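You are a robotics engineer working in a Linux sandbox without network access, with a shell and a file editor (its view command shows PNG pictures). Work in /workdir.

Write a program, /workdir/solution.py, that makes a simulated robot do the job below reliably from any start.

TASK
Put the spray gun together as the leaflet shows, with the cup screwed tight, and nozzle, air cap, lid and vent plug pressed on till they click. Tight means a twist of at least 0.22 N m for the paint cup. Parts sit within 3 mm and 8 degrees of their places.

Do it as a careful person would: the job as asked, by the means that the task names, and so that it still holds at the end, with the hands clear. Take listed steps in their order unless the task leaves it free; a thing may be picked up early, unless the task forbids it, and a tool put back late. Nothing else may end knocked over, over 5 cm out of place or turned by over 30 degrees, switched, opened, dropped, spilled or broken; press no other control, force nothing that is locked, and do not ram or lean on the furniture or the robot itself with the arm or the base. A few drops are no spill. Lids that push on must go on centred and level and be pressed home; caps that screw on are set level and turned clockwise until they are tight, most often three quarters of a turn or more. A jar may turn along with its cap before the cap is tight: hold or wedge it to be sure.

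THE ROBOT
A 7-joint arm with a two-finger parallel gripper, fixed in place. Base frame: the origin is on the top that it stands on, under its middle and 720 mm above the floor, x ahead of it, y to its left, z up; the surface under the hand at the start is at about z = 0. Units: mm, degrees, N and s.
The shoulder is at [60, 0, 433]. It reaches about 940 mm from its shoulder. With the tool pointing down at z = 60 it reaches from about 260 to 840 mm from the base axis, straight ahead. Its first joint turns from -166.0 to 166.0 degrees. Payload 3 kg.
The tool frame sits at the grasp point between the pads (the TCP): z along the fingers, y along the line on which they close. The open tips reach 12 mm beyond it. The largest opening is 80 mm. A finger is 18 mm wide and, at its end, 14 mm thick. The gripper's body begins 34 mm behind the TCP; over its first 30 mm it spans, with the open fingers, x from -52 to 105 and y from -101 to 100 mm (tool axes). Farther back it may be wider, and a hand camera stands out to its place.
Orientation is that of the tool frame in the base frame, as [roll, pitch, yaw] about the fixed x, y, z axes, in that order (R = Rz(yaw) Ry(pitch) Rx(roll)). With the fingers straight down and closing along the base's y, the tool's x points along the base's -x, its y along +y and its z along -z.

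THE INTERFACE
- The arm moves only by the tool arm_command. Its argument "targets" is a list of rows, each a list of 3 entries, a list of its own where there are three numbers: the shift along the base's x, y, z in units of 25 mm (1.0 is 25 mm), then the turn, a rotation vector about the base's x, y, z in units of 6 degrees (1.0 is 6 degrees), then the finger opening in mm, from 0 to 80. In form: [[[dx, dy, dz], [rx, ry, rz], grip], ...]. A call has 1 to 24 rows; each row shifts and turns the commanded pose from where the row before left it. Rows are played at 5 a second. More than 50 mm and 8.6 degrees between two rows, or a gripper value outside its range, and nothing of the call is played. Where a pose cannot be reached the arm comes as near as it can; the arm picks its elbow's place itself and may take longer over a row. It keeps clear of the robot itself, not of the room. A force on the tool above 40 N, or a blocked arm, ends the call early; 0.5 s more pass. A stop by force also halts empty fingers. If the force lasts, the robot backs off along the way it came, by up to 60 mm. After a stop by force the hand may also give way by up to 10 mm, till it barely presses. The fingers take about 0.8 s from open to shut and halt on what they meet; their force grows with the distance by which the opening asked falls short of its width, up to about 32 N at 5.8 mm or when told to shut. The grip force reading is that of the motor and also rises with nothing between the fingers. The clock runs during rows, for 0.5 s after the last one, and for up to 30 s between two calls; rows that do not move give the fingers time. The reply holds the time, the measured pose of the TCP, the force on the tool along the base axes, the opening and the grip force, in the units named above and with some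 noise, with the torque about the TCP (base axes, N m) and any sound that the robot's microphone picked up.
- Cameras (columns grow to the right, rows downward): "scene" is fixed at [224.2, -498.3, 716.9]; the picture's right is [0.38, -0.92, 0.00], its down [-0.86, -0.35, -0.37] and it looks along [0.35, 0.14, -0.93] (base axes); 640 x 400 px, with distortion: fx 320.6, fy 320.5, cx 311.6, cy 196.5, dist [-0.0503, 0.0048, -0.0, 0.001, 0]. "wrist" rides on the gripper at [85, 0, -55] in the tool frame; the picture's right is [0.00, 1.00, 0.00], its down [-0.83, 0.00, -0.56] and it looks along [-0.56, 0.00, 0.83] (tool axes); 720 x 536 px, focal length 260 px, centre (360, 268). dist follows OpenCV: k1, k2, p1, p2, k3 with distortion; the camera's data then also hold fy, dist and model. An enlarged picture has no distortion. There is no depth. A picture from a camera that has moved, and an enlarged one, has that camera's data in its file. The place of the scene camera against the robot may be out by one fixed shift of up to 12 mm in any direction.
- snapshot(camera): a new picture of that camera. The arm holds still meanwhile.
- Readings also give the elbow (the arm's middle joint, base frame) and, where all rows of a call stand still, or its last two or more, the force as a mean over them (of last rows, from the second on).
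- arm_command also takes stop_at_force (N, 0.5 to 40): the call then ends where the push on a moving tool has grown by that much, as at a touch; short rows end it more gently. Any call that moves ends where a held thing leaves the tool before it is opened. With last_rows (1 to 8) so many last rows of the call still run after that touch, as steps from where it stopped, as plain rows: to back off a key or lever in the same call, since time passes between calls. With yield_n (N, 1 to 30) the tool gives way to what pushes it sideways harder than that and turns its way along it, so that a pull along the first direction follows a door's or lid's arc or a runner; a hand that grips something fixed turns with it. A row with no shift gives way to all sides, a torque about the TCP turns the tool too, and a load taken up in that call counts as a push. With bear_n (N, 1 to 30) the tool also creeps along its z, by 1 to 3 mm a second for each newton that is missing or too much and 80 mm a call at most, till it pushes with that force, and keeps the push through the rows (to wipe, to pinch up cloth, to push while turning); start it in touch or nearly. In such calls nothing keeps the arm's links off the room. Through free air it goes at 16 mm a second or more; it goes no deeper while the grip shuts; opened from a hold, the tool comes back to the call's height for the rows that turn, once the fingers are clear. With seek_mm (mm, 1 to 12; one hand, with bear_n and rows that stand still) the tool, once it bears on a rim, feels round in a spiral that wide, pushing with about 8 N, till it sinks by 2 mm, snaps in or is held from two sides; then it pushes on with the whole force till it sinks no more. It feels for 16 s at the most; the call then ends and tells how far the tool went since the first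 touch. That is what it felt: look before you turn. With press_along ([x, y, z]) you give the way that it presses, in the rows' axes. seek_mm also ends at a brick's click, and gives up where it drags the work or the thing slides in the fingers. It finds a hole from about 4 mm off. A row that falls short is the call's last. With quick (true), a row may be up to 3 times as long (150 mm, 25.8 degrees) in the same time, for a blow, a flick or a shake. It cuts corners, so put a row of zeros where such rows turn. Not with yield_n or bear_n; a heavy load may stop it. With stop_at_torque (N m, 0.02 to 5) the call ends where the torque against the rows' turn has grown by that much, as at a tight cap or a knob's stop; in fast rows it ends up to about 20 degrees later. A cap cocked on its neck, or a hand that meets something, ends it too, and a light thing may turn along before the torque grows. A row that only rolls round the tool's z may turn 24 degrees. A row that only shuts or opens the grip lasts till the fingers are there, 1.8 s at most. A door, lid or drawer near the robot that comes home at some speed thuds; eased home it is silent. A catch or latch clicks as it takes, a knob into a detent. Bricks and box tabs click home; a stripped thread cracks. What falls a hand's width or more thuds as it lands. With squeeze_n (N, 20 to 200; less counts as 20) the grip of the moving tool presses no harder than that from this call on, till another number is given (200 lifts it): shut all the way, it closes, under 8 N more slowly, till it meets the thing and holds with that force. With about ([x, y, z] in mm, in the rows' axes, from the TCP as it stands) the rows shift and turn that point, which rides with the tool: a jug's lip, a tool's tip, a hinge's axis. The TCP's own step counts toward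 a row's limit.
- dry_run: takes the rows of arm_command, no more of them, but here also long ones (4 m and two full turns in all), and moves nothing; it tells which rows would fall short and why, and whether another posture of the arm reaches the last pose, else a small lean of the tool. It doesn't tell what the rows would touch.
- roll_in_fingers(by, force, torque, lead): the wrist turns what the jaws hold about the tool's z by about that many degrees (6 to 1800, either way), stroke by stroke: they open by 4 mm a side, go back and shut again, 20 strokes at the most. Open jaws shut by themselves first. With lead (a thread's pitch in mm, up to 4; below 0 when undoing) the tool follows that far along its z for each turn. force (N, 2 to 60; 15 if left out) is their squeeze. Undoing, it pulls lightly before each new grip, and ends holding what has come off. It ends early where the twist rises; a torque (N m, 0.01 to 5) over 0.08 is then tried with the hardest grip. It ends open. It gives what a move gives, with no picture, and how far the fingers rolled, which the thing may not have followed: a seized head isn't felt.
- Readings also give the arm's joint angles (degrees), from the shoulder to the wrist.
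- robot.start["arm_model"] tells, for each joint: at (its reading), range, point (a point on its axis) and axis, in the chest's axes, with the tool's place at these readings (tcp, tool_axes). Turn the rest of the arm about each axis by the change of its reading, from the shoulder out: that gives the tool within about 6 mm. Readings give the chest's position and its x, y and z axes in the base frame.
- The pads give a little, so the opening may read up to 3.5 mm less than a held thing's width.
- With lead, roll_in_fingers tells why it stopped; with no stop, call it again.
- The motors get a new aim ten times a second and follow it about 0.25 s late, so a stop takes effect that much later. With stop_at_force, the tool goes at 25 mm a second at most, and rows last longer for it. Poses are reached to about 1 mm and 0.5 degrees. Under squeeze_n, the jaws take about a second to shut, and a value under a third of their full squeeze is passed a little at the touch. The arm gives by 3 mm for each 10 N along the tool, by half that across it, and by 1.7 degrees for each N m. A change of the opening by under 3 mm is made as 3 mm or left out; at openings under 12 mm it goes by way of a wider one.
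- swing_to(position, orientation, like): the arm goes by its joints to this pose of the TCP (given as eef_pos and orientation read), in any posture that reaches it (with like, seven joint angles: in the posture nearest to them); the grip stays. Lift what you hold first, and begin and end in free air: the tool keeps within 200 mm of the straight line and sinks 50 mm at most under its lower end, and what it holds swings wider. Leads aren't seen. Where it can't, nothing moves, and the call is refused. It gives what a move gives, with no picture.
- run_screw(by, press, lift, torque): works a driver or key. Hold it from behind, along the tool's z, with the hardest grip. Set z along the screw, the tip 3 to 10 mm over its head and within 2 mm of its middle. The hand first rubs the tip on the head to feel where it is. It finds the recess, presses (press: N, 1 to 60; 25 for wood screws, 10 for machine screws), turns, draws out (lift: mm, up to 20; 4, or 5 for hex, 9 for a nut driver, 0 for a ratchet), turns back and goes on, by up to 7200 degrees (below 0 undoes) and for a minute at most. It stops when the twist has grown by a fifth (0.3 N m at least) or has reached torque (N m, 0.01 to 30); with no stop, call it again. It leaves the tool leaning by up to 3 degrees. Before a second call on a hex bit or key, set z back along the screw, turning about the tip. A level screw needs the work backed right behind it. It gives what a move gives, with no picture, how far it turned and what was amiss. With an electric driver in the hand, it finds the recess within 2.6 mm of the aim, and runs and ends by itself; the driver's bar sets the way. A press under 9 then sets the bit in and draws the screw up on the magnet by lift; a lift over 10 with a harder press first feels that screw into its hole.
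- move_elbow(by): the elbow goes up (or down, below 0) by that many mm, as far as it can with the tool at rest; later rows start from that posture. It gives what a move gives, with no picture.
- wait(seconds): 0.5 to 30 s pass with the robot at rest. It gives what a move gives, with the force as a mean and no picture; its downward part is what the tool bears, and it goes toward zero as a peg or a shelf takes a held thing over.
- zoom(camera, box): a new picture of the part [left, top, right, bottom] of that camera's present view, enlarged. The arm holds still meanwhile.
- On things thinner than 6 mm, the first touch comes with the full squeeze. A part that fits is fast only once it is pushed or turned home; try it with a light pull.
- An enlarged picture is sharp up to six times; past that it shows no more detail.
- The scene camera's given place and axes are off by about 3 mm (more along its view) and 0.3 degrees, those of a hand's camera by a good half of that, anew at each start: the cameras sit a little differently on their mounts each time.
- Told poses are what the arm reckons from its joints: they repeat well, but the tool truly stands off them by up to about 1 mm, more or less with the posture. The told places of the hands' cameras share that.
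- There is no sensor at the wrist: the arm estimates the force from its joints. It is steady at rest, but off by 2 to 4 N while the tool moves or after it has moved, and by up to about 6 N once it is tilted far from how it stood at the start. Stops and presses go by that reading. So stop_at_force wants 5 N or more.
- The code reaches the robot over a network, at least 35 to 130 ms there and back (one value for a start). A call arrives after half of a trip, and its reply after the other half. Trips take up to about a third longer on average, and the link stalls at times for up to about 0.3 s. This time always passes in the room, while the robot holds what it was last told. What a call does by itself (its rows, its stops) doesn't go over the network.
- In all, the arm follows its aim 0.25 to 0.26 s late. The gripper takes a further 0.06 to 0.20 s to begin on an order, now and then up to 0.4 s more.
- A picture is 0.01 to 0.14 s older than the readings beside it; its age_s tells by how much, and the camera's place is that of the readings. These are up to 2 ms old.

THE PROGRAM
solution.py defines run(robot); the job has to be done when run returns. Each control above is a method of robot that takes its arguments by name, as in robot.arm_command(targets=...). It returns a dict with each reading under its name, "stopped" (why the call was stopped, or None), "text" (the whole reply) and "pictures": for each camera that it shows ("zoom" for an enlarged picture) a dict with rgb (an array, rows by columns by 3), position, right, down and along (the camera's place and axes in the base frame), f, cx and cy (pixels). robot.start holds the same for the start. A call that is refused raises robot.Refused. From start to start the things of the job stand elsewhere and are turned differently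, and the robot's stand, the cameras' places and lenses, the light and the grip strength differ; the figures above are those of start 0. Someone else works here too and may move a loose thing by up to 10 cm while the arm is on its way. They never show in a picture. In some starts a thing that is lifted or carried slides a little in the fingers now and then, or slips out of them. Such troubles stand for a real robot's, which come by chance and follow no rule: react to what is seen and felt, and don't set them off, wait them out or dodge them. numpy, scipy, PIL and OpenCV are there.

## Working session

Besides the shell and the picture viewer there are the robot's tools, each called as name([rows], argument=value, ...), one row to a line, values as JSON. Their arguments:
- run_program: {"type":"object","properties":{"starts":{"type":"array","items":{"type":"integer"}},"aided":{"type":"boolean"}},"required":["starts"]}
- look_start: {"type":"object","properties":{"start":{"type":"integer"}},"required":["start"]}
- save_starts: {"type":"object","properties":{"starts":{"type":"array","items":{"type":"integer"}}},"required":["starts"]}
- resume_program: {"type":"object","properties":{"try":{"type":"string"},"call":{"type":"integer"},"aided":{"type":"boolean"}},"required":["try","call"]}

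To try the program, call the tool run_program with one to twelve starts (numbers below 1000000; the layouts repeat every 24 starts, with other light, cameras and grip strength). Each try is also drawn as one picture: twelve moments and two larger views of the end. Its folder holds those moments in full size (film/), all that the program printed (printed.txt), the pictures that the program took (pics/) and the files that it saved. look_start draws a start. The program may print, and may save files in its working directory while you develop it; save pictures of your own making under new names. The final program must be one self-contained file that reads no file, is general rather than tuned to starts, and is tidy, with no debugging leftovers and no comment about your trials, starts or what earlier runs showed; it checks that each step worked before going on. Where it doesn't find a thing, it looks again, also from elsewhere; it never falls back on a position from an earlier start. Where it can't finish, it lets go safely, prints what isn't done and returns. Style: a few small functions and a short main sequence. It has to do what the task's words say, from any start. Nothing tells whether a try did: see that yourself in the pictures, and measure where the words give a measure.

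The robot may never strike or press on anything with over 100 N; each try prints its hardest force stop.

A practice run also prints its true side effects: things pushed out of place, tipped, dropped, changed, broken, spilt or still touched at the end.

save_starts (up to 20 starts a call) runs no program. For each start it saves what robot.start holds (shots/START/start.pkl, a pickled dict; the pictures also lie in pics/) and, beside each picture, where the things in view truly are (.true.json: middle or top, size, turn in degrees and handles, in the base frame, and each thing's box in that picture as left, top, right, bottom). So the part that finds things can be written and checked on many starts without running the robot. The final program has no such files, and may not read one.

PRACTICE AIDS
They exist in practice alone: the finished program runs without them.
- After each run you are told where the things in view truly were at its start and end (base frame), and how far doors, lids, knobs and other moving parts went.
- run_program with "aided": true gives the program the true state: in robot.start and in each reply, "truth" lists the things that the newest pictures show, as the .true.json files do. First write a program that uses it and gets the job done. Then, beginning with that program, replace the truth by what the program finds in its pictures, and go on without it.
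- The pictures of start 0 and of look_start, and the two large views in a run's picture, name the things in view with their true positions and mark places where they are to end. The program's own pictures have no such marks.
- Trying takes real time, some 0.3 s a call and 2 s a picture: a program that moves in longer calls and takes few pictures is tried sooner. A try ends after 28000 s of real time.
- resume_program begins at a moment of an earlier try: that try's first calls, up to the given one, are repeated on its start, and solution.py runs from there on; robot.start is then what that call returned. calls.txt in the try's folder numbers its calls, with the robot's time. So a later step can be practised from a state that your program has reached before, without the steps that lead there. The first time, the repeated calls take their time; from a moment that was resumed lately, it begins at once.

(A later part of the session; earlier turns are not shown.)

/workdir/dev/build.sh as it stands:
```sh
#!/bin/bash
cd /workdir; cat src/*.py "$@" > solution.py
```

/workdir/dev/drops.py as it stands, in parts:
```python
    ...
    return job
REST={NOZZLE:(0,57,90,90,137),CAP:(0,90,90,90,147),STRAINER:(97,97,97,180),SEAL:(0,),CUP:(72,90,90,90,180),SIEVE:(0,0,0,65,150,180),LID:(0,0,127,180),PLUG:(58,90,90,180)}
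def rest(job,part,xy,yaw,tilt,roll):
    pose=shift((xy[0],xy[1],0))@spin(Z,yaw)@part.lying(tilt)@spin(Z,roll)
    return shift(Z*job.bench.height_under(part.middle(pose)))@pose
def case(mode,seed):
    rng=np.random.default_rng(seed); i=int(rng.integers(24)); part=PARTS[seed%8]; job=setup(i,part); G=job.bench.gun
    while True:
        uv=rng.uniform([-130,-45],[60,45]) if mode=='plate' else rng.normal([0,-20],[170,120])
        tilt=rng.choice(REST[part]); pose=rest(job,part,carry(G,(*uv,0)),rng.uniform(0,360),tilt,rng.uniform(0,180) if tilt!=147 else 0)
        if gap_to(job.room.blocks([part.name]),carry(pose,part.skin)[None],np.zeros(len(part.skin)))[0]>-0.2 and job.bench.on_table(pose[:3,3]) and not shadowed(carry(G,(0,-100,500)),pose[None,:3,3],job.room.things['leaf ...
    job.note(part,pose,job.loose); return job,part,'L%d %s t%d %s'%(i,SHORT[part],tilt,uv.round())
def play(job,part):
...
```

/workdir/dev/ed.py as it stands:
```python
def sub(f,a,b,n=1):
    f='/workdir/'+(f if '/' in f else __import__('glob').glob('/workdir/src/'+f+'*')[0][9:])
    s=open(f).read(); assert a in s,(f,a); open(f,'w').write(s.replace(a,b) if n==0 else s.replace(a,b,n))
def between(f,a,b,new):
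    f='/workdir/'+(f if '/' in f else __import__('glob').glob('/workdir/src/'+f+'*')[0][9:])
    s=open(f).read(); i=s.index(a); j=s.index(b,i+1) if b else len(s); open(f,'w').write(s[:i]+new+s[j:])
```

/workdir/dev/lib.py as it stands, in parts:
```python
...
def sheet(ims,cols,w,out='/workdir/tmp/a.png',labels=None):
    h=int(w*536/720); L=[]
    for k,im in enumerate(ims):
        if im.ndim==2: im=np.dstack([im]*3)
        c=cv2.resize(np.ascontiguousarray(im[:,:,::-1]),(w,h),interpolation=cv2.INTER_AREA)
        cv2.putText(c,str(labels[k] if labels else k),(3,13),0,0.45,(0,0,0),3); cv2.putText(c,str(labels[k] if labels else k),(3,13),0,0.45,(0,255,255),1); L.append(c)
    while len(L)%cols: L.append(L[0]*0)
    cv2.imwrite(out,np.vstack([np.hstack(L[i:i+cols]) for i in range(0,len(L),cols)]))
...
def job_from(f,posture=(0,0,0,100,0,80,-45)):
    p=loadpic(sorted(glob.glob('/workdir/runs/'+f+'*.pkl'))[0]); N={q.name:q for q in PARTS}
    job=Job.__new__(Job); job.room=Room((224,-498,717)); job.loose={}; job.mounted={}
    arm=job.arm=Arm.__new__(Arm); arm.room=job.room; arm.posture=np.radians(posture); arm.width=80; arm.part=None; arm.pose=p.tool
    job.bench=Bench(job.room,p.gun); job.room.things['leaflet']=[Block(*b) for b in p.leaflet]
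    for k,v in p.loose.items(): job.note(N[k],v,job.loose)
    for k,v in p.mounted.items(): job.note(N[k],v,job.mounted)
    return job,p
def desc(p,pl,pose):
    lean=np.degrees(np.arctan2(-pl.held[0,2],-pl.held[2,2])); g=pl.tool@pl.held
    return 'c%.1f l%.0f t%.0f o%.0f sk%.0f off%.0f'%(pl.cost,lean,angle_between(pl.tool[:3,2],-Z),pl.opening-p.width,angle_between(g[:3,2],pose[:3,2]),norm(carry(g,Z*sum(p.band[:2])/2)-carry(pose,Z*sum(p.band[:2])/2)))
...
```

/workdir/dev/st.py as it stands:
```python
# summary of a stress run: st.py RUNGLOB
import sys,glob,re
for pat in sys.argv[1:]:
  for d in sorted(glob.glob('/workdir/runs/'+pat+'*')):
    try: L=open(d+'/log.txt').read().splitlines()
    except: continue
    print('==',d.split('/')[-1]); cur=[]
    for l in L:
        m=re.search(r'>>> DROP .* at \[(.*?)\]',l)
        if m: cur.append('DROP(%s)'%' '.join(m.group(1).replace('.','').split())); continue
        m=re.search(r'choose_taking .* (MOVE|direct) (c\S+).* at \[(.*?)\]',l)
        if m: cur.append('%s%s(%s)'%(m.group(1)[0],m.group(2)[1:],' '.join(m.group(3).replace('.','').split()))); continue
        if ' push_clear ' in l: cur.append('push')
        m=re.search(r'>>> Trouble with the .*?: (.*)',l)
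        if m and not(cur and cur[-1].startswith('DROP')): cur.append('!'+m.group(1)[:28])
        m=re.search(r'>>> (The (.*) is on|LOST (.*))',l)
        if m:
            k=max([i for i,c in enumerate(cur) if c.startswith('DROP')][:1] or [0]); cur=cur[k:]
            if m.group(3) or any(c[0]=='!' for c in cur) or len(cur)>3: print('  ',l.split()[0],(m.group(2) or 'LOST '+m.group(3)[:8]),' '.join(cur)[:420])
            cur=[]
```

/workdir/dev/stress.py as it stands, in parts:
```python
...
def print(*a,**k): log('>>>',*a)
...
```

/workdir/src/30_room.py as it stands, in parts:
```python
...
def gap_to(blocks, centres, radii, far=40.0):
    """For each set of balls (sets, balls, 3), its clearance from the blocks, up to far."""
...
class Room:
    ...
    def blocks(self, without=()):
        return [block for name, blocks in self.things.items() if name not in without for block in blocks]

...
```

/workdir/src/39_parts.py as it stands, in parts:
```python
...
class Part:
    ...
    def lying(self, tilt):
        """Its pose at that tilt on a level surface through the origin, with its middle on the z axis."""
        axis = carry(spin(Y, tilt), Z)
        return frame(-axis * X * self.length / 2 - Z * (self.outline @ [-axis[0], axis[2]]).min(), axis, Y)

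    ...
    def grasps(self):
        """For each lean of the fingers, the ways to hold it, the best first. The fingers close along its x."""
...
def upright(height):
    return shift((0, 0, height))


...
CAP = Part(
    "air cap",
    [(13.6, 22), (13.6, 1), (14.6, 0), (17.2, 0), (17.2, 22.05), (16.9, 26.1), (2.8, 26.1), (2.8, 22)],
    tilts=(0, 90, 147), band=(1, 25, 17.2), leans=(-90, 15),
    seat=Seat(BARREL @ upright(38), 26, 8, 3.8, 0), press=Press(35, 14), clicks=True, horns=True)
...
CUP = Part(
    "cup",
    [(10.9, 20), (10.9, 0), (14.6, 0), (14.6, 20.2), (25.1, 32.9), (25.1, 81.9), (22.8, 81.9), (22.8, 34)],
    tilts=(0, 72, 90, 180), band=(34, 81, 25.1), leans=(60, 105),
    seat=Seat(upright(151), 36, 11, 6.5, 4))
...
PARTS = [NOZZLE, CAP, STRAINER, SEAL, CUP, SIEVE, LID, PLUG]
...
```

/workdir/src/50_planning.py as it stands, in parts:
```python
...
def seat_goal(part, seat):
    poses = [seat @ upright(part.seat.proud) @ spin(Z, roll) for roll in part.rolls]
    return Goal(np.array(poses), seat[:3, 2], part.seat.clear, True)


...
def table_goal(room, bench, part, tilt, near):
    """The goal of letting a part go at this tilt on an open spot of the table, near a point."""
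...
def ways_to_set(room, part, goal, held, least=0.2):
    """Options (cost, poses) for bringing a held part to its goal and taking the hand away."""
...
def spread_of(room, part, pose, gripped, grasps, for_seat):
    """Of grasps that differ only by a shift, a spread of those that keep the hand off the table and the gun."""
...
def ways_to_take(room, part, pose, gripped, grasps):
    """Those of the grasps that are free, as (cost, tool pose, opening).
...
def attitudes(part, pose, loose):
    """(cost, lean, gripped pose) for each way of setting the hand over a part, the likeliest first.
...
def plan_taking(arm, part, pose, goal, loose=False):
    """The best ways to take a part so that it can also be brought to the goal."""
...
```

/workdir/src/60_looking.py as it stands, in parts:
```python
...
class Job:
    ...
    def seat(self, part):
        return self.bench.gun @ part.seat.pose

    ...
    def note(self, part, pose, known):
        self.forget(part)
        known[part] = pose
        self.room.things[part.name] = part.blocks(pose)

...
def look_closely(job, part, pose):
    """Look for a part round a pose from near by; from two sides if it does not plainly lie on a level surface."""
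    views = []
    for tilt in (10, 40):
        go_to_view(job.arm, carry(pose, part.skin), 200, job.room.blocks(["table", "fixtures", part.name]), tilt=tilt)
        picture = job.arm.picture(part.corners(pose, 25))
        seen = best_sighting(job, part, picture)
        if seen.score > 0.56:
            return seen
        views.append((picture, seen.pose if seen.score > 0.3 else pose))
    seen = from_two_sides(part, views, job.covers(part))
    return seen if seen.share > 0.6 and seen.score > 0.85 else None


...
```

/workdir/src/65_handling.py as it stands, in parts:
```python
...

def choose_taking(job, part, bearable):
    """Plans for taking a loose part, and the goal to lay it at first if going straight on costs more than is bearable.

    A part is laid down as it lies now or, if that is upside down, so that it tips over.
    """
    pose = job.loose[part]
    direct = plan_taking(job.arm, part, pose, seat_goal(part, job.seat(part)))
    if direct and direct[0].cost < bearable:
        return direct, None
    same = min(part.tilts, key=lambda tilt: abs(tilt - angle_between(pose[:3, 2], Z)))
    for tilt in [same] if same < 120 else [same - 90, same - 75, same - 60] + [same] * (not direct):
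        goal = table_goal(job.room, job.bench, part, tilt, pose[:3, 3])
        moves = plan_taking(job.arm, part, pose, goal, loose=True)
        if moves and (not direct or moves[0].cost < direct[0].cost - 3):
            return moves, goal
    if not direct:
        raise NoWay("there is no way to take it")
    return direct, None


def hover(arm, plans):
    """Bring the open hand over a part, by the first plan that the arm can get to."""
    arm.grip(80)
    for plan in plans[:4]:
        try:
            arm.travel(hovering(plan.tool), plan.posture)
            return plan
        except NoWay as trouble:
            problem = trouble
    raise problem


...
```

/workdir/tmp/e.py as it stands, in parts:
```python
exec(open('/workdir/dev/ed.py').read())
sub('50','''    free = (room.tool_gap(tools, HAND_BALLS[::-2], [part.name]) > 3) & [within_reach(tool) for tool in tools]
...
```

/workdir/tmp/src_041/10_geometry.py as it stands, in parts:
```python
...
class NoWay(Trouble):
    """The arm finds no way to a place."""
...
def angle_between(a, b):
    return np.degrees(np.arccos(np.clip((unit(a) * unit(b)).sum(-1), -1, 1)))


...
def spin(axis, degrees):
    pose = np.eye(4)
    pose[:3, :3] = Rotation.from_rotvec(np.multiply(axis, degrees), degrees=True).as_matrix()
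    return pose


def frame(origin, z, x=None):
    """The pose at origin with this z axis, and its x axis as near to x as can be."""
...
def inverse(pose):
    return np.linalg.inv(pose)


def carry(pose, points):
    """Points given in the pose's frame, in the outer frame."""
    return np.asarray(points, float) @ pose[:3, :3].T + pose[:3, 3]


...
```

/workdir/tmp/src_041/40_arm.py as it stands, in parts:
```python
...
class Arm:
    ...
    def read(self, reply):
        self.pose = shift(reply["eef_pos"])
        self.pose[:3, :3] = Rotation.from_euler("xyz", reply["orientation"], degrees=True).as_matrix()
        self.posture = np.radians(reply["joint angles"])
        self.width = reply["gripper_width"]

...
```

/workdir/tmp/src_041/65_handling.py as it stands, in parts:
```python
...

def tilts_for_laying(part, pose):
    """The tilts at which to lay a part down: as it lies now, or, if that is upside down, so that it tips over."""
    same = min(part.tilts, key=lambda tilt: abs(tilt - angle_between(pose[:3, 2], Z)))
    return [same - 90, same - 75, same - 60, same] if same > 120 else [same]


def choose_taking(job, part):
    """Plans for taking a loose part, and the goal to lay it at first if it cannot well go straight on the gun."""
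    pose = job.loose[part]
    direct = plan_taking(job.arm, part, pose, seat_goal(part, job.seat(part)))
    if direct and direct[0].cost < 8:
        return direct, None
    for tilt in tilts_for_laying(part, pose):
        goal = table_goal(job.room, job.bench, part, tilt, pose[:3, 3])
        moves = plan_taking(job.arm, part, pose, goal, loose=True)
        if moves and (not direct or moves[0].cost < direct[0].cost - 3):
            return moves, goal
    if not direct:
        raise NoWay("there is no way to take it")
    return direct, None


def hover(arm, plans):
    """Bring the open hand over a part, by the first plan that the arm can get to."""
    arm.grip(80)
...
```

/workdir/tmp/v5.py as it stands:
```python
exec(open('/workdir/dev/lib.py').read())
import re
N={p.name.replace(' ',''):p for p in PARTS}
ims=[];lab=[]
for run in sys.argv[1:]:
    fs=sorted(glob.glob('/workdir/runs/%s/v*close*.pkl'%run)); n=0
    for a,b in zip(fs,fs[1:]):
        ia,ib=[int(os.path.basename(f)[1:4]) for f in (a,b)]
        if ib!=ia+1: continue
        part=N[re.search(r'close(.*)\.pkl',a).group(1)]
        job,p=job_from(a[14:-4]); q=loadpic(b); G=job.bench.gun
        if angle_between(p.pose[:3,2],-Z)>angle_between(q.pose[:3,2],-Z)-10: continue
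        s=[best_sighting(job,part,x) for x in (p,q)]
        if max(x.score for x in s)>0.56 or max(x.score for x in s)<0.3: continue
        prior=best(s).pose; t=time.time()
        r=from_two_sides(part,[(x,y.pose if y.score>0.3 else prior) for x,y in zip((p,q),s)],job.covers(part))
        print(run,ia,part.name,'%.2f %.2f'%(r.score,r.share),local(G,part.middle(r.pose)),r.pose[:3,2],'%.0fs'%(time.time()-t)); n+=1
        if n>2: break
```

run_program(starts=[142,143,144,145,146,147,148,149], aided=true)

```text
start 142: the program ran to its end; ended at 982 s after 857 calls; force stops 0; side effects: none; picture: runs/043_start142/film.png
truly, at the start (base frame, mm): paint strainer middle [528.0, 167.0, 19.0], turned 82.0 degrees; cup seal middle [784.0, 429.0, 21.0], turned -142.0 degrees; cup sieve middle [533.0, -85.0, 16.0], turned 144.0 degrees; fluid nozzle middle [434.0, 42.0, 28.0], turned -45.0 degrees; air cap middle [381.0, -12.0, 35.0], turned 45.0 degrees; paint cup middle [641.0, 73.0, 24.0], turned -133.0 degrees; cup lid middle [389.0, 157.0, 18.0], turned 132.0 degrees; vent plug middle [714.0, 448.0, 8.0], turned 16.0 degrees
truly, at the end (base frame, mm): air cap middle [560.0, 139.0, 125.0], turned 135.0 degrees; paint cup middle [600.0, 178.0, 192.0], turned 105.0 degrees; cup lid middle [600.0, 178.0, 243.0], turned 126.0 degrees; vent plug middle [600.0, 178.0, 263.0], turned 26.0 degrees
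drops 6 lost []

start 143: the program ran to its end; ended at 1097 s after 959 calls; force stops 0; side effects: none; picture: runs/043_start143/film.png
truly, at the start (base frame, mm): paint strainer middle [383.0, 169.0, 19.0], turned -105.0 degrees; cup seal middle [230.0, 193.0, 29.0], turned 0.0 degrees; cup sieve middle [418.0, 341.0, 16.0], turned -43.0 degrees; fluid nozzle middle [713.0, 227.0, 28.0], turned 90.0 degrees; air cap middle [790.0, 228.0, 35.0], turned 180.0 degrees; paint cup middle [505.0, 101.0, 24.0], turned 26.0 degrees; cup lid middle [607.0, 373.0, 18.0], turned 103.0 degrees; vent plug middle [333.0, 378.0, 8.0], turned 22.0 degrees
truly, at the end (base frame, mm): cup seal middle [501.0, 248.0, 149.0], turned 90.0 degrees; fluid nozzle middle [551.0, 248.0, 125.0], turned 90.0 degrees; air cap middle [894.0, 494.0, 18.0], turned 12.0 degrees; paint cup middle [500.0, 248.0, 192.0], turned -74.0 degrees; cup lid middle [500.0, 248.0, 243.0], turned 176.0 degrees; vent plug middle [500.0, 248.0, 263.0], turned -28.0 degrees
drops 7 lost ['air cap']

start 144: the program ran to its end; ended at 1282 s after 1001 calls; force stops 0; side effects: none; picture: runs/043_start144/film.png
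truly, at the start (base frame, mm): paint strainer middle [429.0, -421.0, 19.0], turned -170.0 degrees; cup seal middle [756.0, -261.0, 21.0], turned -162.0 degrees; cup sieve middle [350.0, -178.0, 16.0], turned 41.0 degrees; fluid nozzle middle [237.0, -277.0, 28.0], turned -90.0 degrees; air cap middle [160.0, -278.0, 35.0], turned 0.0 degrees; paint cup middle [479.0, -192.0, 24.0], turned -36.0 degrees; cup lid middle [88.0, -389.0, 18.0], turned -118.0 degrees; vent plug middle [508.0, -394.0, 8.0], turned -63.0 degrees; spray gun leaflet middle [398.0, -564.0, 133.0], turned 178.0 degrees
truly, at the end (base frame, mm): cup seal middle [451.0, -298.0, 149.0], turned -160.0 degrees; air cap middle [395.0, -298.0, 125.0], turned 91.0 degrees; paint cup middle [450.0, -298.0, 192.0], turned -31.0 degrees; cup lid middle [450.0, -298.0, 243.0], turned -104.0 degrees; vent plug middle [450.0, -298.0, 263.0], turned -169.0 degrees
drops 6 lost []

start 145: the program ran to its end; ended at 1353 s after 1094 calls; force stops 0; side effects: none; picture: runs/043_start145/film.png
truly, at the start (base frame, mm): paint strainer middle [824.0, 363.0, 19.0], turned -153.0 degrees; cup seal middle [644.0, 372.0, 21.0], turned -135.0 degrees; cup sieve middle [465.0, 238.0, 16.0], turned -56.0 degrees; fluid nozzle middle [293.0, -29.0, 28.0], turned -45.0 degrees; air cap middle [239.0, -83.0, 35.0], turned 45.0 degrees; paint cup middle [389.0, 292.0, 24.0], turned 17.0 degrees; cup lid middle [348.0, 100.0, 18.0], turned 110.0 degrees; vent plug middle [614.0, 190.0, 8.0], turned 159.0 degrees; spray gun leaflet middle [601.0, -112.0, 133.0], turned -141.0 degrees
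truly, at the end (base frame, mm): cup seal middle [459.0, 108.0, 149.0], turned -149.0 degrees; air cap middle [419.0, 68.0, 125.0], turned -45.0 degrees; paint cup middle [458.0, 107.0, 192.0], turned 16.0 degrees; cup lid middle [458.0, 107.0, 243.0], turned 0.0 degrees; vent plug middle [458.0, 107.0, 263.0], turned 156.0 degrees
drops 7 lost []

start 146: the program ran to its end; ended at 1142 s after 878 calls; force stops 0; side effects: gun lid on the floor; picture: runs/043_start146/film.png
truly, at the start (base frame, mm): paint strainer middle [623.0, 392.0, 19.0], turned 113.0 degrees; cup seal middle [681.0, 337.0, 29.0], turned -135.0 degrees; cup sieve middle [414.0, 68.0, 16.0], turned -171.0 degrees; fluid nozzle middle [364.0, -29.0, 28.0], turned -45.0 degrees; air cap middle [310.0, -83.0, 35.0], turned 45.0 degrees; paint cup middle [595.0, 267.0, 24.0], turned -24.0 degrees; cup lid middle [437.0, -163.0, 18.0], turned -120.0 degrees; vent plug middle [418.0, 178.0, 8.0], turned 150.0 degrees
truly, at the end (base frame, mm): cup sieve middle [529.0, 108.0, 231.0], turned 170.0 degrees; air cap middle [490.0, 68.0, 125.0], turned 134.0 degrees; paint cup middle [529.0, 107.0, 192.0], turned -40.0 degrees; cup lid middle [567.0, 765.0, -702.0], turned -15.0 degrees; vent plug middle [418.0, 178.0, 8.0], turned 150.0 degrees
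drops 7 lost ['lid']

start 147: the program ran to its end; ended at 1459 s after 975 calls; force stops 0; side effects: none; picture: runs/043_start147/film.png
truly, at the start (base frame, mm): paint strainer middle [405.0, 463.0, 19.0], turned -1.0 degrees; cup seal middle [228.0, 262.0, 21.0], turned -2.0 degrees; cup sieve middle [641.0, 137.0, 16.0], turned 41.0 degrees; fluid nozzle middle [663.0, 277.0, 28.0], turned 90.0 degrees; air cap middle [740.0, 278.0, 35.0], turned 180.0 degrees; paint cup middle [368.0, 138.0, 24.0], turned -164.0 degrees; cup lid middle [493.0, 409.0, 18.0], turned -134.0 degrees; vent plug middle [212.0, 414.0, 8.0], turned -109.0 degrees; spray gun leaflet middle [359.0, 620.0, 133.0], turned 0.0 degrees
truly, at the end (base frame, mm): paint strainer middle [450.0, 298.0, 168.0], turned -45.0 degrees; cup seal middle [450.0, 298.0, 149.0], turned 16.0 degrees; cup sieve middle [641.0, 137.0, 16.0], turned 41.0 degrees; air cap middle [506.0, 298.0, 125.0], turned 90.0 degrees; paint cup middle [367.0, 237.0, 44.0], turned 131.0 degrees; cup lid middle [493.0, 409.0, 18.0], turned -134.0 degrees; vent plug middle [212.0, 414.0, 8.0], turned -109.0 degrees
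drops 5 lost ['cup']

start 148: the program ran to its end; ended at 978 s after 862 calls; force stops 0; side effects: none; picture: runs/043_start148/film.png
truly, at the start (base frame, mm): paint strainer middle [873.0, -251.0, 19.0], turned -112.0 degrees; cup seal middle [777.0, -171.0, 21.0], turned 176.0 degrees; cup sieve middle [325.0, -265.0, 16.0], turned 149.0 degrees; fluid nozzle middle [337.0, -177.0, 28.0], turned -90.0 degrees; air cap middle [261.0, -178.0, 35.0], turned 0.0 degrees; paint cup middle [865.0, 58.0, 24.0], turned -95.0 degrees; cup lid middle [573.0, -68.0, 18.0], turned -37.0 degrees; vent plug middle [580.0, -264.0, 8.0], turned 64.0 degrees
truly, at the end (base frame, mm): cup seal middle [551.0, -198.0, 149.0], turned 167.0 degrees; air cap middle [495.0, -198.0, 125.0], turned 92.0 degrees; paint cup middle [550.0, -198.0, 192.0], turned 16.0 degrees; cup lid middle [550.0, -198.0, 243.0], turned -40.0 degrees; vent plug middle [550.0, -198.0, 263.0], turned -166.0 degrees; spray gun leaflet middle [550.0, -489.0, 133.0], turned 177.0 degrees
drops 8 lost []

start 149: the program ran to its end; ended at 3334 s after 2597 calls; force stops 0; side effects: none; picture: runs/043_start149/film.png
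truly, at the start (base frame, mm): paint strainer middle [362.0, 204.0, 19.0], turned 109.0 degrees; cup seal middle [299.0, 45.0, 29.0], turned -45.0 degrees; cup sieve middle [438.0, -160.0, 16.0], turned -112.0 degrees; fluid nozzle middle [665.0, -273.0, 28.0], turned 45.0 degrees; air cap middle [719.0, -326.0, 35.0], turned 135.0 degrees; paint cup middle [460.0, 147.0, 24.0], turned -150.0 degrees; cup lid middle [644.0, -110.0, 18.0], turned 179.0 degrees; vent plug middle [500.0, 53.0, 8.0], turned -30.0 degrees; spray gun leaflet middle [772.0, 76.0, 133.0], turned -49.0 degrees
truly, at the end (base frame, mm): cup seal middle [530.0, -107.0, 149.0], turned -42.0 degrees; fluid nozzle middle [565.0, -144.0, 125.0], turned -142.0 degrees; air cap middle [393.0, -318.0, 16.0], turned 149.0 degrees; paint cup middle [529.0, -107.0, 192.0], turned -113.0 degrees; cup lid middle [529.0, -107.0, 243.0], turned -147.0 degrees; vent plug middle [529.0, -107.0, 263.0], turned -29.0 degrees; spray gun leaflet middle [772.0, 76.0, 133.0], turned -49.0 degrees
drops 7 lost ['air cap']
```

```bash
cd /workdir; python3 dev/st.py 043
```

```text
== 043_start142
== 043_start143
   226 LOST air cap  DROP(111 1 128) push !there is no way to take it o
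   377 strainer DROP(-1 -0 198) M7.7(76 161 8) M8.2(74 163 7) d6.2(149 -278 8)
   958 vent plug DROP(-83 57 262) M3.4(-261 -14 26) d6.0(-63 -194 8) !it is not in the fingers. d6.0(217 68 8)
== 043_start144
   350 air cap DROP(83 1 128) push d4.8(88 -40 17) d4.4(88 -38 17)
   1000 vent plug DROP(-59 -199 166) d2.1(-42 -208 10) M8.6(-41 -208 10) d4.7(-37 -200 8)
== 043_start145
   353 air cap DROP(83 2 132) push d4.6(92 -29 17) d3.5(92 -30 17)
   1093 vent plug DROP(-171 77 70) d5.4(-169 64 8) !it is not in the fingers. d2.5(-129 150 10) M8.2(-126 151 10) d4.5(-97 -199 8)
== 043_start146
   332 air cap DROP(82 1 129) M9.3(49 -3 17) M8.7(47 0 17) d2.9(-80 -239 18) d2.8(-80 -239 18)
   877 LOST lid not  DROP(1 0 269)
== 043_start147
   277 air cap DROP(84 -1 128) d1.3(-91 114 18) d0.9(-79 119 17) d0.9(-80 120 17)
   974 LOST cup not  DROP(7 -16 272)
== 043_start148
== 043_start149
   195 nozzle DROP(99 -1 131) M9.0(37 25 14) M12.3(34 24 9) d1.0(126 -201 9)
   1952 LOST air cap  DROP(130 -2 109) M4.6(-22 -130 17) M4.5(-22 -130 17) M4.0(56 -267 17) M3.8(55 -268 17) M4.1(53 -247 17) M4.2(50 -248 17) M4.2(49 -246 17) M3.9(48 -247 17) !it could not be taken the ri M4.1(48 -246 17) M4.0(46 -247 17) M4.0(52 -246 17) M4.3(50 -252 17) M4.2(50 -247 17) M4.0(51 -245 17) !it could not be taken the ri M4.0(50 -247 17) M4.3(49 -248 17) M4.3(50 -249 17) M4.2(53 -247 17) M4.2(49 -246 17) !it could not be t
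```

```bash
cd /workdir; awk '/DROP air cap/{f=1} f' runs/043_start149/log.txt | grep -v "   swing \|part_sightings\|best_sighting" | head -44 | cut -c1-190
```

```text
 227   237   >>> DROP air cap at [130.  -2. 109.] w 0.0
 227   237  >>> Trouble with the air cap: it is not in the fingers.
 227   237  get_clear
 231   242   look_at_seat [-0.63  0.82  0.5 ] 0.64  0.2s
 231   242   with_horns None 0.2s
 231   242  look_on_gun None 0.37 col 0.09  tilt -1.0 [ -78.46 -129.75 -109.  ] v032_onaircap 1.1s
 231   242  survey
 234   247     with_horns None 0.2s
 234   247     with_horns None 0.2s
 234   247     with_horns None 0.2s
 237   253      with_horns None 0.2s
 237   253      with_horns None 0.2s
 237   253      with_horns None 0.2s
 237   253   identify v034_survey [] 3.2s
 237   253  take air cap
 237   253   choose_taking air cap MOVE c4.6 lean -112 tilt 32 open 12 held [-7.15 -0.    3.48] at [ -22. -130.   17.] 14.7s
 241   274      with_horns None 0.2s
 241   274    with_horns ('by 13', 'level -9.8') 0.3s
 241   274   look_before_taking True [-0.42 -0.34 -0.03  5.66  5.5  10.49] 0.84 0.84 err [ 0.28 -0.81  1.17] v036_preaircap 1.8s
 241   274   choose_taking air cap MOVE c4.5 lean -112 tilt 32 open 12 held [-7.15  0.    3.48] at [ -22. -130.   17.] 14.2s
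 244   292      with_horns None 0.2s
 244   292    with_horns ('by 1', 'level -10.4') 0.2s
 244   292   look_before_taking True [-0.25 -0.25 -0.03  0.38  0.48  0.84] 0.84 0.85 err [ 0.01 -1.09  1.17] v038_preaircap 1.8s
 244   292   close_on air cap
 268   308   with_horns ('by 14', 'level 0.4') 0.2s
 268   308  look_in_hand True [-0.   -0.11  0.95 13.   -0.02  5.19] 0.80 0.80 w 34.0 err [ 0.15  0.06 -0.24] v039_handaircap 0.9s
 268   308  lay_down
 283   328  survey
 283   328  take air cap
 283   328   choose_taking air cap MOVE c4.0 lean -112 tilt 30 open 12 held [-11.55   0.    -1.58] at [  56. -267.   17.] 13.1s
 287   348    with_horns ('by 6', 'level 2.9') 0.3s
 287   348   look_before_taking True [-1.4  -0.06 -0.09 -3.31  1.57 -4.81] 0.87 0.88 err [-2.49  0.6   1.2 ] v042_preaircap 2.6s
 287   348   choose_taking air cap MOVE c3.8 lean -112 tilt 30 open 12 held [-11.55   0.    -1.58] at [  55. -268.   17.] 13.9s
 290   366    with_horns ('by 1', 'level 2.3') 0.3s
 290   366   look_before_taking True [ 0.26 -0.23 -0.01  0.56 -0.24  0.86] 0.84 0.87 err [-2.23  0.35  1.19] v044_preaircap 2.4s
 290   366   close_on air cap
 314   383   with_horns ('by 0', 'level -0.1') 0.3s
 314   383  look_in_hand True [-1.13 -0.22  2.13 -0.02  0.11  0.02] 0.82 0.83 w 33.2 err [ 0.34 -0.68  0.33] v045_handaircap 1.3s
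 314   383  lay_down
 329   402  survey
 329   402  take air cap
 329   402   choose_taking air cap MOVE c4.1 lean -112 tilt 30 open 12 held [-8.78  0.   -0.44] at [  53. -247.   17.] 12.5s
 333   422    with_horns ('by 1', 'level 0.6') 0.2s
 333   422   look_before_taking True [-1.24  0.32 -0.08 -0.4   0.54 -0.67] 0.86 0.87 err [-1.56  0.61  1.2 ] v048_preaircap 2.3s
```

```bash
cd /workdir && awk '/DROP cup/{f=1} f' runs/043_start147/log.txt | grep -v "   swing " | grep -v "\[\] \|identify" | head -24 | cut -c1-200
```

```text
 566   590   >>> DROP cup at [  7. -16. 272.] w 0.0
 566   590  >>> Trouble with the cup: it is not in the fingers.
 566   590  get_clear
 571   596   look_at_seat [ 0.17  0.12 -0.18] 0.64  0.4s
 571   596  look_on_gun None 0.21 col 0.15  tilt -1.0 [ -83.6   -60.96 -147.95] v075_oncup 1.8s
 571   596  survey
 574   601    part_sightings cup [('0.47/0.38', [-83.0, -60.0, 41.0], 178), ('0.36/0.33', [-243.0, 82.0, 24.0], 92), ('0.29/0.28', [-65.0, 235.0, 27.0], 71)] 2.1s
 577   607     part_sightings cup [('0.44/0.31', [-83.0, -61.0, 41.0], 178)] 0.5s
 577   607    best_sighting v076_closecup 0.5s
 581   613     part_sightings cup [('0.51/0.39', [-86.0, -57.0, 41.0], 176), ('0.34/0.33', [-246.0, 252.0, 26.0], 72)] 1.1s
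 581   613    best_sighting v077_closecup 1.1s
 584   625    part_sightings cup [('0.37/0.37', [-89.0, -64.0, 41.0], 175)] 1.6s
 587   631    part_sightings cup [('0.55/0.48', [-259.0, 90.0, 23.0], 93), ('0.48/0.39', [-82.0, -61.0, 41.0], 176), ('0.33/0.32', [-259.0, 237.0, 28.0], 71)] 1.3s
 590   636     part_sightings cup [('0.31/0.17', [-254.0, 107.0, 24.0], 91)] 1.1s
 590   636    best_sighting v080_closecup 1.1s
 594   641     part_sightings cup [('0.26/0.18', [-243.0, 95.0, 26.0], 89)] 0.8s
 594   641    best_sighting v081_closecup 0.8s
 598   654     part_sightings cup [('0.37/0.26', [-84.0, -61.0, 41.0], 179)] 0.8s
 598   654    best_sighting v082_closecup 0.8s
 603   662     part_sightings cup [('0.51/0.38', [-85.0, -58.0, 41.0], 176), ('0.39/0.39', [-240.0, 236.0, 26.0], 72)] 0.9s
 603   662    best_sighting v083_closecup 0.9s
 610   681    part_sightings cup [('0.43/0.33', [-257.0, 85.0, 22.0], 95), ('0.42/0.32', [-84.0, -60.0, 41.0], 177)] 2.0s
 613   686     part_sightings cup [('0.41/0.30', [-260.0, 90.0, 23.0], 93)] 0.6s
 613   686    best_sighting v086_closecup 0.6s
```

```bash
cd /workdir && export OMP_NUM_THREADS=1 && python3 - <<'E'
exec(open('/workdir/dev/lib.py').read())
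fs=['runs/043_start147/v076_closecup.jpg','runs/043_start147/v077_closecup.jpg','runs/043_start147/v078_survey.jpg','runs/043_start149/v036_preaircap.jpg','runs/043_start149/v039_handaircap.jpg','runs/043_start149/v042_preaircap.jpg']
sheet([cv2.imread(f)[:,:,::-1] for f in fs],3,420)
E
```

```text
(no output)
```

View /workdir/tmp/a.png

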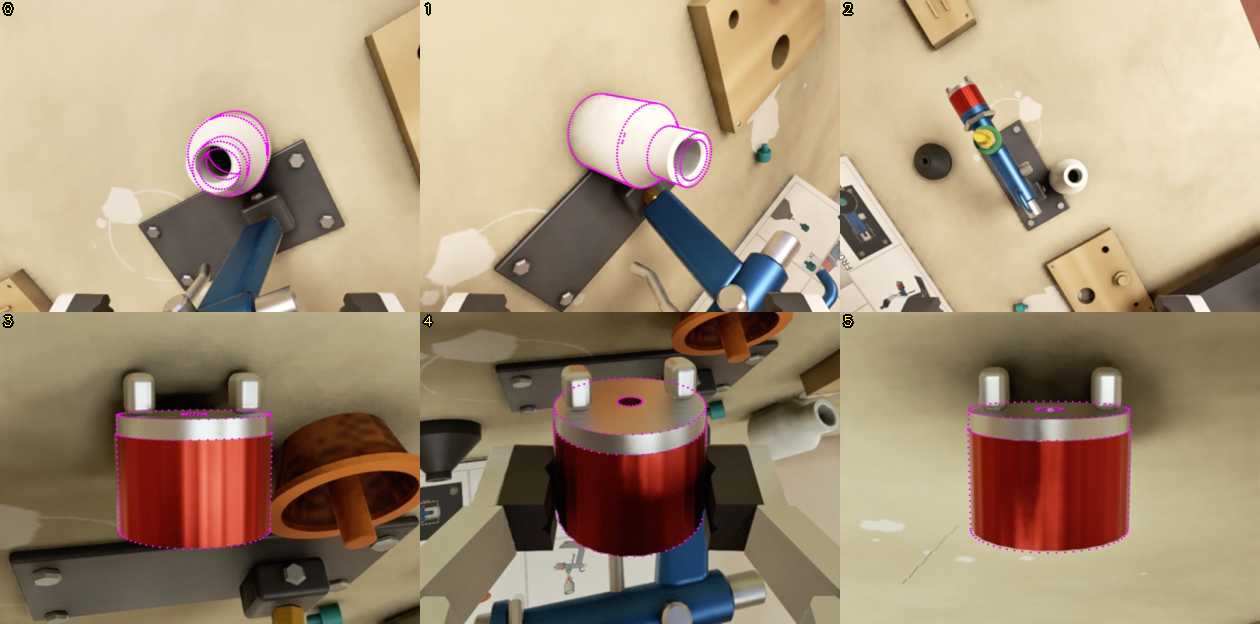

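```bash
cd /workdir && export OMP_NUM_THREADS=1 OPENBLAS_NUM_THREADS=1 && python3 tmp/v5.py 043_start147; cat > tmp/v8.py <<'E'
__name__='x'
exec(open('/workdir/dev/drops.py').read())
job,p=job_from('043_start149/v044'); arm=job.arm; G=job.bench.gun; pose=job.loose[CAP]; print(angle_between(pose[:3,2],Z),carry(pose,CAP.skin)[:,2].min())
print('direct',[desc(CAP,x,pose) for x in plan_taking(arm,CAP,pose,seat_goal(CAP,job.seat(CAP)))[:2]])
for tilt in (57,72,87,100,147):
    print(tilt,[desc(CAP,x,pose) for x in plan_taking(arm,CAP,pose,table_goal(job.room,job.bench,CAP,tilt,pose[:3,3]),True)[:2]])
print([(l,round(b,1)) for b,l,g in attitudes(CAP,pose,False)[:6]])
for lean in (-97.5,-105,-112.5,-120,-135):
    g=frame(pose[:3, 3], pose[:3, 2], np.cross(Z, pose[:3, 2]))
    for r in (0,180):
        gr=g@spin(Z,r); t=gr@inverse(CAP.grasps[lean][0].held)
        if t[2,2]>-0.2: continue
        s=spread_of(arm.room,CAP,pose,gr,CAP.grasps[lean],True); w=ways_to_take(arm.room,CAP,pose,gr,s)
        print(lean,r,round(angle_between(t[:3,2],-Z)),len(s),len(w),[(len(ways_to_set(arm.room,CAP,seat_goal(CAP,job.seat(CAP)),inverse(x[1])@pose)),(inverse(x[1])@pose)[:3,3].round()) for x in w[:3]])
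E
python3 tmp/v8.py
```

```text
043_start147 69 cup 0.79 0.55 [-244.92  246.96   30.21] [-0.55  0.32  0.78] 7s
043_start147 76 cup 0.99 0.55 [-83.38 -61.07  43.91] [-0.    0.12 -0.99] 8s
043_start147 82 cup 0.98 0.54 [-83.55 -61.14  44.49] [-0.    0.12 -0.99] 8s
142.23817744993187 -6.118005780051078
direct []
57 ['c4.0 l-112 t30 o12 sk0 off0', 'c4.0 l-112 t30 o12 sk0 off0']
72 ['c2.6 l-120 t27 o12 sk0 off0', 'c2.7 l-120 t29 o12 sk0 off0']
87 ['c2.3 l-135 t8 o12 sk0 off0', 'c2.3 l-135 t7 o12 sk0 off0']
100 ['c1.9 l-135 t8 o12 sk0 off0', 'c1.9 l-135 t7 o12 sk0 off0']
147 ['c1.9 l-135 t8 o12 sk0 off0', 'c1.9 l-135 t7 o12 sk0 off0']
[(np.float64(-90.0), np.float64(0.5)), (np.float64(-97.5), np.float64(0.5)), (np.float64(-105.0), np.float64(0.6)), (np.float64(-90.0), np.float64(0.6)), (np.float64(-90.0), np.float64(0.6)), (np.float64(-97.5), np.float64(0.7))]
-97.5 180 45 0 0 []
-105 180 37 0 0 []
-112.5 180 30 14 26 [(0, array([-13.,  -0.,  -2.])), (0, array([-14.,   0.,   1.])), (0, array([-17.,   0.,  -1.]))]
-120 180 22 14 26 [(0, array([-12.,  -0.,  -4.])), (0, array([-15.,   0.,  -5.])), (0, array([-18.,   0.,  -6.]))]
-135 180 7 14 28 [(0, array([-11.,   0.,  -8.])), (0, array([-12.,  -0., -11.])), (0, array([-14.,   0.,  -8.]))]
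```

```bash
cd /workdir && export OMP_NUM_THREADS=1 OPENBLAS_NUM_THREADS=1 && python3 - <<'E'
exec(open('/workdir/dev/ed.py').read())
sub('39','tilts=(0, 90, 147)','tilts=(0, 90, 142)')
sub('60','return seen if seen.share > 0.6 and seen.score > 0.85 else None','return seen if seen.score > 0.9 else None')
between('65','def choose_taking','def hover','''def tilts_for_laying(part, pose):
    """The tilts at which to lay a part down: as it lies or, if that is upside down, best turned to a better rest."""
    same = min(part.tilts, key=lambda tilt: abs(tilt - angle_between(pose[:3, 2], Z)))
    turned = [same - 90, same - 75, same - 55] if same > 120 else []
    return sorted(turned, key=lambda tilt: min(abs(tilt - rest) for rest in part.tilts if rest < 120)) + [same]


def choose_taking(job, part, bearable):
    """Plans for taking a loose part, and a goal to lay it at first if going straight on costs more than is bearable."""
    pose = job.loose[part]
    direct = plan_taking(job.arm, part, pose, seat_goal(part, job.seat(part)))
    if direct and direct[0].cost < bearable:
        return direct, None
    for tilt in tilts_for_laying(part, pose):
        goal = table_goal(job.room, job.bench, part, tilt, pose[:3, 3])
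        moves = plan_taking(job.arm, part, pose, goal, loose=True)
        if moves and (not direct or moves[0].cost < direct[0].cost - 3):
            return moves, goal
    if not direct:
        raise NoWay("there is no way to take it")
    return direct, None


''')
sub('dev/drops.py','(0,90,90,90,147)','(0,90,90,90,142)')
sub('dev/drops.py','tilt!=147','tilt!=142')
sub('dev/drops.py',"gap_to(job.room.blocks([part.name]),","gap_to(job.room.blocks([part.name,'table']+['fixtures']*(tilt==142)),")
E
python3 - <<'E'
__name__='x'
exec(open('/workdir/dev/drops.py').read())
for p in PARTS: print(p.name,[tilts_for_laying(p,p.lying(t)) for t in p.tilts if t>120])
job,p=job_from('043_start147/v077'); job.moves=Counter(); G=job.bench.gun
job.note(CUP,frame(carry(G,(-83.4,-61,44)),G[:3,:3]@[0,0.12,-0.99])@upright(-41),job.loose); print(play(job,CUP))
job,p=job_from('043_start149/v044'); job.moves=Counter(); print(play(job,CAP))
E
```

```text
nozzle [[62, 82, 47, 137]]
air cap [[87, 67, 52, 142]]
strainer [[90, 105, 125, 180]]
seal []
cup [[90, 105, 125, 180]]
sieve [[60, 75, 95, 150], [90, 105, 125, 180]]
lid [[37, 52, 72, 127], [90, 105, 125, 180]]
vent plug [[90, 105, 125, 180]]
['move3>t90', 'ok 3']
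['move2>t87', 'ok 0']
```

```bash
cd /workdir && dev/build.sh dev/hooks.py dev/stress.py && python3 -c "import ast;ast.parse(open('solution.py').read())"; cp -r src tmp/src_044
```

```text
(no output)
```

run_program(starts=[150,151,152,153,154,155,157,158], aided=true)

```text
start 150: the program ran to its end; ended at 977 s after 717 calls; force stops 0; side effects: none; picture: runs/044_start150/film.png
truly, at the start (base frame, mm): paint strainer middle [575.0, 101.0, 19.0], turned -13.0 degrees; cup seal middle [345.0, 115.0, 21.0], turned 50.0 degrees; cup sieve middle [517.0, 486.0, 16.0], turned 105.0 degrees; fluid nozzle middle [626.0, 453.0, 28.0], turned 135.0 degrees; air cap middle [680.0, 508.0, 35.0], turned -135.0 degrees; paint cup middle [383.0, 434.0, 24.0], turned -14.0 degrees; cup lid middle [620.0, 612.0, 18.0], turned -145.0 degrees; vent plug middle [342.0, 190.0, 8.0], turned 61.0 degrees; spray gun leaflet middle [188.0, 478.0, 133.0], turned 46.0 degrees
truly, at the end (base frame, mm): cup seal middle [461.0, 317.0, 148.0], turned 80.0 degrees; cup sieve middle [461.0, 316.0, 231.0], turned 125.0 degrees; fluid nozzle middle [497.0, 353.0, 125.0], turned 134.0 degrees; air cap middle [752.0, 861.0, 18.0], turned 139.0 degrees; paint cup middle [461.0, 317.0, 192.0], turned -57.0 degrees; cup lid middle [659.0, 630.0, 17.0], turned -133.0 degrees; vent plug middle [342.0, 190.0, 8.0], turned 61.0 degrees
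drops 7 lost ['air cap', 'lid']

start 151: the program ran to its end; ended at 912 s after 809 calls; force stops 0; side effects: none; picture: runs/044_start151/film.png
truly, at the start (base frame, mm): paint strainer middle [406.0, 561.0, 19.0], turned 10.0 degrees; cup seal middle [243.0, 798.0, 25.0], turned -95.0 degrees; cup sieve middle [163.0, 563.0, 16.0], turned -102.0 degrees; fluid nozzle middle [278.0, 337.0, 28.0], turned 0.0 degrees; air cap middle [278.0, 260.0, 35.0], turned 90.0 degrees; paint cup middle [205.0, 452.0, 24.0], turned -161.0 degrees; cup lid middle [363.0, 151.0, 18.0], turned 158.0 degrees; vent plug middle [343.0, 708.0, 8.0], turned 172.0 degrees; spray gun leaflet middle [585.0, 497.0, 133.0], turned -98.0 degrees
truly, at the end (base frame, mm): paint strainer middle [460.0, 347.0, 8.0], turned 170.0 degrees; air cap middle [298.0, 494.0, 125.0], turned -180.0 degrees; paint cup middle [298.0, 550.0, 192.0], turned 49.0 degrees; cup lid middle [298.0, 550.0, 243.0], turned 158.0 degrees; vent plug middle [298.0, 550.0, 263.0], turned -72.0 degrees
drops 8 lost ['strainer']

start 152: the program ran to its end; ended at 1045 s after 899 calls; force stops 0; side effects: gun sieve on the floor; picture: runs/044_start152/film.png
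truly, at the start (base frame, mm): paint strainer middle [-1.0, 602.0, 19.0], turned -168.0 degrees; cup seal middle [-45.0, 299.0, 29.0], turned 45.0 degrees; cup sieve middle [221.0, 481.0, 16.0], turned 163.0 degrees; fluid nozzle middle [273.0, 665.0, 28.0], turned 135.0 degrees; air cap middle [326.0, 719.0, 35.0], turned -135.0 degrees; paint cup middle [-96.0, 489.0, 24.0], turned 79.0 degrees; cup lid middle [316.0, 530.0, 18.0], turned -73.0 degrees; vent plug middle [-166.0, 370.0, 8.0], turned -151.0 degrees; spray gun leaflet middle [-104.0, 737.0, 133.0], turned 42.0 degrees
truly, at the end (base frame, mm): cup seal middle [107.0, 530.0, 149.0], turned 28.0 degrees; cup sieve middle [782.0, -21.0, -704.0], turned -35.0 degrees; air cap middle [147.0, 568.0, 125.0], turned 135.0 degrees; paint cup middle [107.0, 529.0, 192.0], turned -175.0 degrees; cup lid middle [107.0, 529.0, 243.0], turned 132.0 degrees; vent plug middle [107.0, 529.0, 263.0], turned 21.0 degrees
drops 7 lost []

start 153: the program ran to its end; ended at 1442 s after 1163 calls; force stops 0; side effects: gun nozzle on the floor; picture: runs/044_start153/film.png
truly, at the start (base frame, mm): paint strainer middle [373.0, 461.0, 19.0], turned -107.0 degrees; cup seal middle [243.0, 775.0, 21.0], turned -80.0 degrees; cup sieve middle [297.0, 420.0, 16.0], turned -98.0 degrees; fluid nozzle middle [278.0, 337.0, 28.0], turned 0.0 degrees; air cap middle [278.0, 260.0, 35.0], turned 90.0 degrees; paint cup middle [410.0, 591.0, 24.0], turned 75.0 degrees; cup lid middle [134.0, 542.0, 18.0], turned 105.0 degrees; vent plug middle [283.0, 713.0, 8.0], turned -146.0 degrees
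truly, at the end (base frame, mm): paint strainer middle [313.0, 602.0, 13.0], turned 74.0 degrees; cup seal middle [299.0, 551.0, 149.0], turned -84.0 degrees; air cap middle [298.0, 494.0, 125.0], turned 180.0 degrees; paint cup middle [298.0, 550.0, 192.0], turned -180.0 degrees; cup lid middle [298.0, 550.0, 243.0], turned -90.0 degrees; vent plug middle [298.0, 550.0, 265.0], turned -135.0 degrees
drops 8 lost ['nozzle', 'strainer']

start 154: the program ran to its end; ended at 1509 s after 1182 calls; force stops 2, the hardest at 43 N; side effects: gun air cap on the floor; picture: runs/044_start154/film.png
truly, at the start (base frame, mm): paint strainer middle [444.0, -173.0, 19.0], turned -111.0 degrees; cup seal middle [759.0, -253.0, 21.0], turned -158.0 degrees; cup sieve middle [127.0, -485.0, 16.0], turned 135.0 degrees; fluid nozzle middle [237.0, -277.0, 28.0], turned -90.0 degrees; air cap middle [161.0, -278.0, 35.0], turned 0.0 degrees; paint cup middle [592.0, -180.0, 24.0], turned 111.0 degrees; cup lid middle [85.0, -349.0, 18.0], turned -15.0 degrees; vent plug middle [529.0, -372.0, 8.0], turned 29.0 degrees; spray gun leaflet middle [491.0, -528.0, 133.0], turned 175.0 degrees
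truly, at the end (base frame, mm): cup seal middle [451.0, -298.0, 149.0], turned -157.0 degrees; fluid nozzle middle [399.0, -298.0, 125.0], turned 90.0 degrees; paint cup middle [450.0, -298.0, 192.0], turned 160.0 degrees; cup lid middle [450.0, -298.0, 243.0], turned -18.0 degrees; vent plug middle [450.0, -298.0, 263.0], turned 29.0 degrees; spray gun leaflet middle [491.0, -528.0, 133.0], turned 175.0 degrees
drops 7 lost ['air cap']

start 155: the program ran to its end; ended at 1377 s after 1067 calls; force stops 0; side effects: none; picture: runs/044_start155/film.png
truly, at the start (base frame, mm): paint strainer middle [213.0, 352.0, 19.0], turned 55.0 degrees; cup seal middle [92.0, 230.0, 21.0], turned 20.0 degrees; cup sieve middle [806.0, 177.0, 16.0], turned -65.0 degrees; fluid nozzle middle [613.0, 227.0, 28.0], turned 90.0 degrees; air cap middle [690.0, 228.0, 35.0], turned 180.0 degrees; paint cup middle [370.0, 374.0, 24.0], turned 171.0 degrees; cup lid middle [630.0, 328.0, 18.0], turned 62.0 degrees; vent plug middle [277.0, 248.0, 13.0], turned 162.0 degrees; spray gun leaflet middle [455.0, 541.0, 133.0], turned -1.0 degrees
truly, at the end (base frame, mm): cup seal middle [400.0, 248.0, 149.0], turned 4.0 degrees; air cap middle [456.0, 248.0, 125.0], turned -90.0 degrees; paint cup middle [400.0, 248.0, 192.0], turned -100.0 degrees; cup lid middle [400.0, 248.0, 243.0], turned 30.0 degrees; vent plug middle [400.0, 248.0, 263.0], turned -53.0 degrees
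drops 7 lost []

start 157: the program ran to its end; ended at 1124 s after 960 calls; force stops 0; side effects: none; picture: runs/044_start157/film.png
truly, at the start (base frame, mm): paint strainer middle [342.0, -109.0, 19.0], turned -67.0 degrees; cup seal middle [309.0, 87.0, 29.0], turned 45.0 degrees; cup sieve middle [490.0, 412.0, 16.0], turned 178.0 degrees; fluid nozzle middle [626.0, 453.0, 28.0], turned 135.0 degrees; air cap middle [680.0, 508.0, 35.0], turned -135.0 degrees; paint cup middle [488.0, 162.0, 24.0], turned -24.0 degrees; cup lid middle [742.0, 343.0, 18.0], turned 52.0 degrees; vent plug middle [352.0, 350.0, 8.0], turned 9.0 degrees; spray gun leaflet middle [217.0, 483.0, 133.0], turned 38.0 degrees
truly, at the end (base frame, mm): cup seal middle [462.0, 317.0, 149.0], turned 45.0 degrees; air cap middle [500.0, 356.0, 125.0], turned -45.0 degrees; paint cup middle [461.0, 317.0, 192.0], turned -36.0 degrees; cup lid middle [461.0, 317.0, 243.0], turned 52.0 degrees; vent plug middle [461.0, 317.0, 263.0], turned 58.0 degrees; spray gun leaflet middle [217.0, 483.0, 133.0], turned 38.0 degrees
drops 7 lost []

start 158: the program ran to its end; ended at 1192 s after 1052 calls; force stops 0; side effects: none; picture: runs/044_start158/film.png
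truly, at the start (base frame, mm): paint strainer middle [486.0, 323.0, 19.0], turned -111.0 degrees; cup seal middle [182.0, 74.0, 21.0], turned 47.0 degrees; cup sieve middle [438.0, 171.0, 16.0], turned 49.0 degrees; fluid nozzle middle [555.0, 453.0, 28.0], turned 135.0 degrees; air cap middle [609.0, 508.0, 35.0], turned -135.0 degrees; paint cup middle [212.0, 288.0, 24.0], turned 98.0 degrees; cup lid middle [433.0, 524.0, 18.0], turned -128.0 degrees; vent plug middle [368.0, 214.0, 8.0], turned -122.0 degrees; spray gun leaflet middle [131.0, 494.0, 133.0], turned 49.0 degrees
truly, at the end (base frame, mm): paint strainer middle [82.0, 251.0, 8.0], turned -161.0 degrees; cup seal middle [391.0, 317.0, 149.0], turned 52.0 degrees; air cap middle [429.0, 356.0, 125.0], turned -44.0 degrees; paint cup middle [390.0, 317.0, 192.0], turned 87.0 degrees; cup lid middle [390.0, 317.0, 243.0], turned -123.0 degrees; vent plug middle [390.0, 317.0, 263.0], turned -93.0 degrees; spray gun leaflet middle [131.0, 494.0, 133.0], turned 49.0 degrees
drops 8 lost []
```

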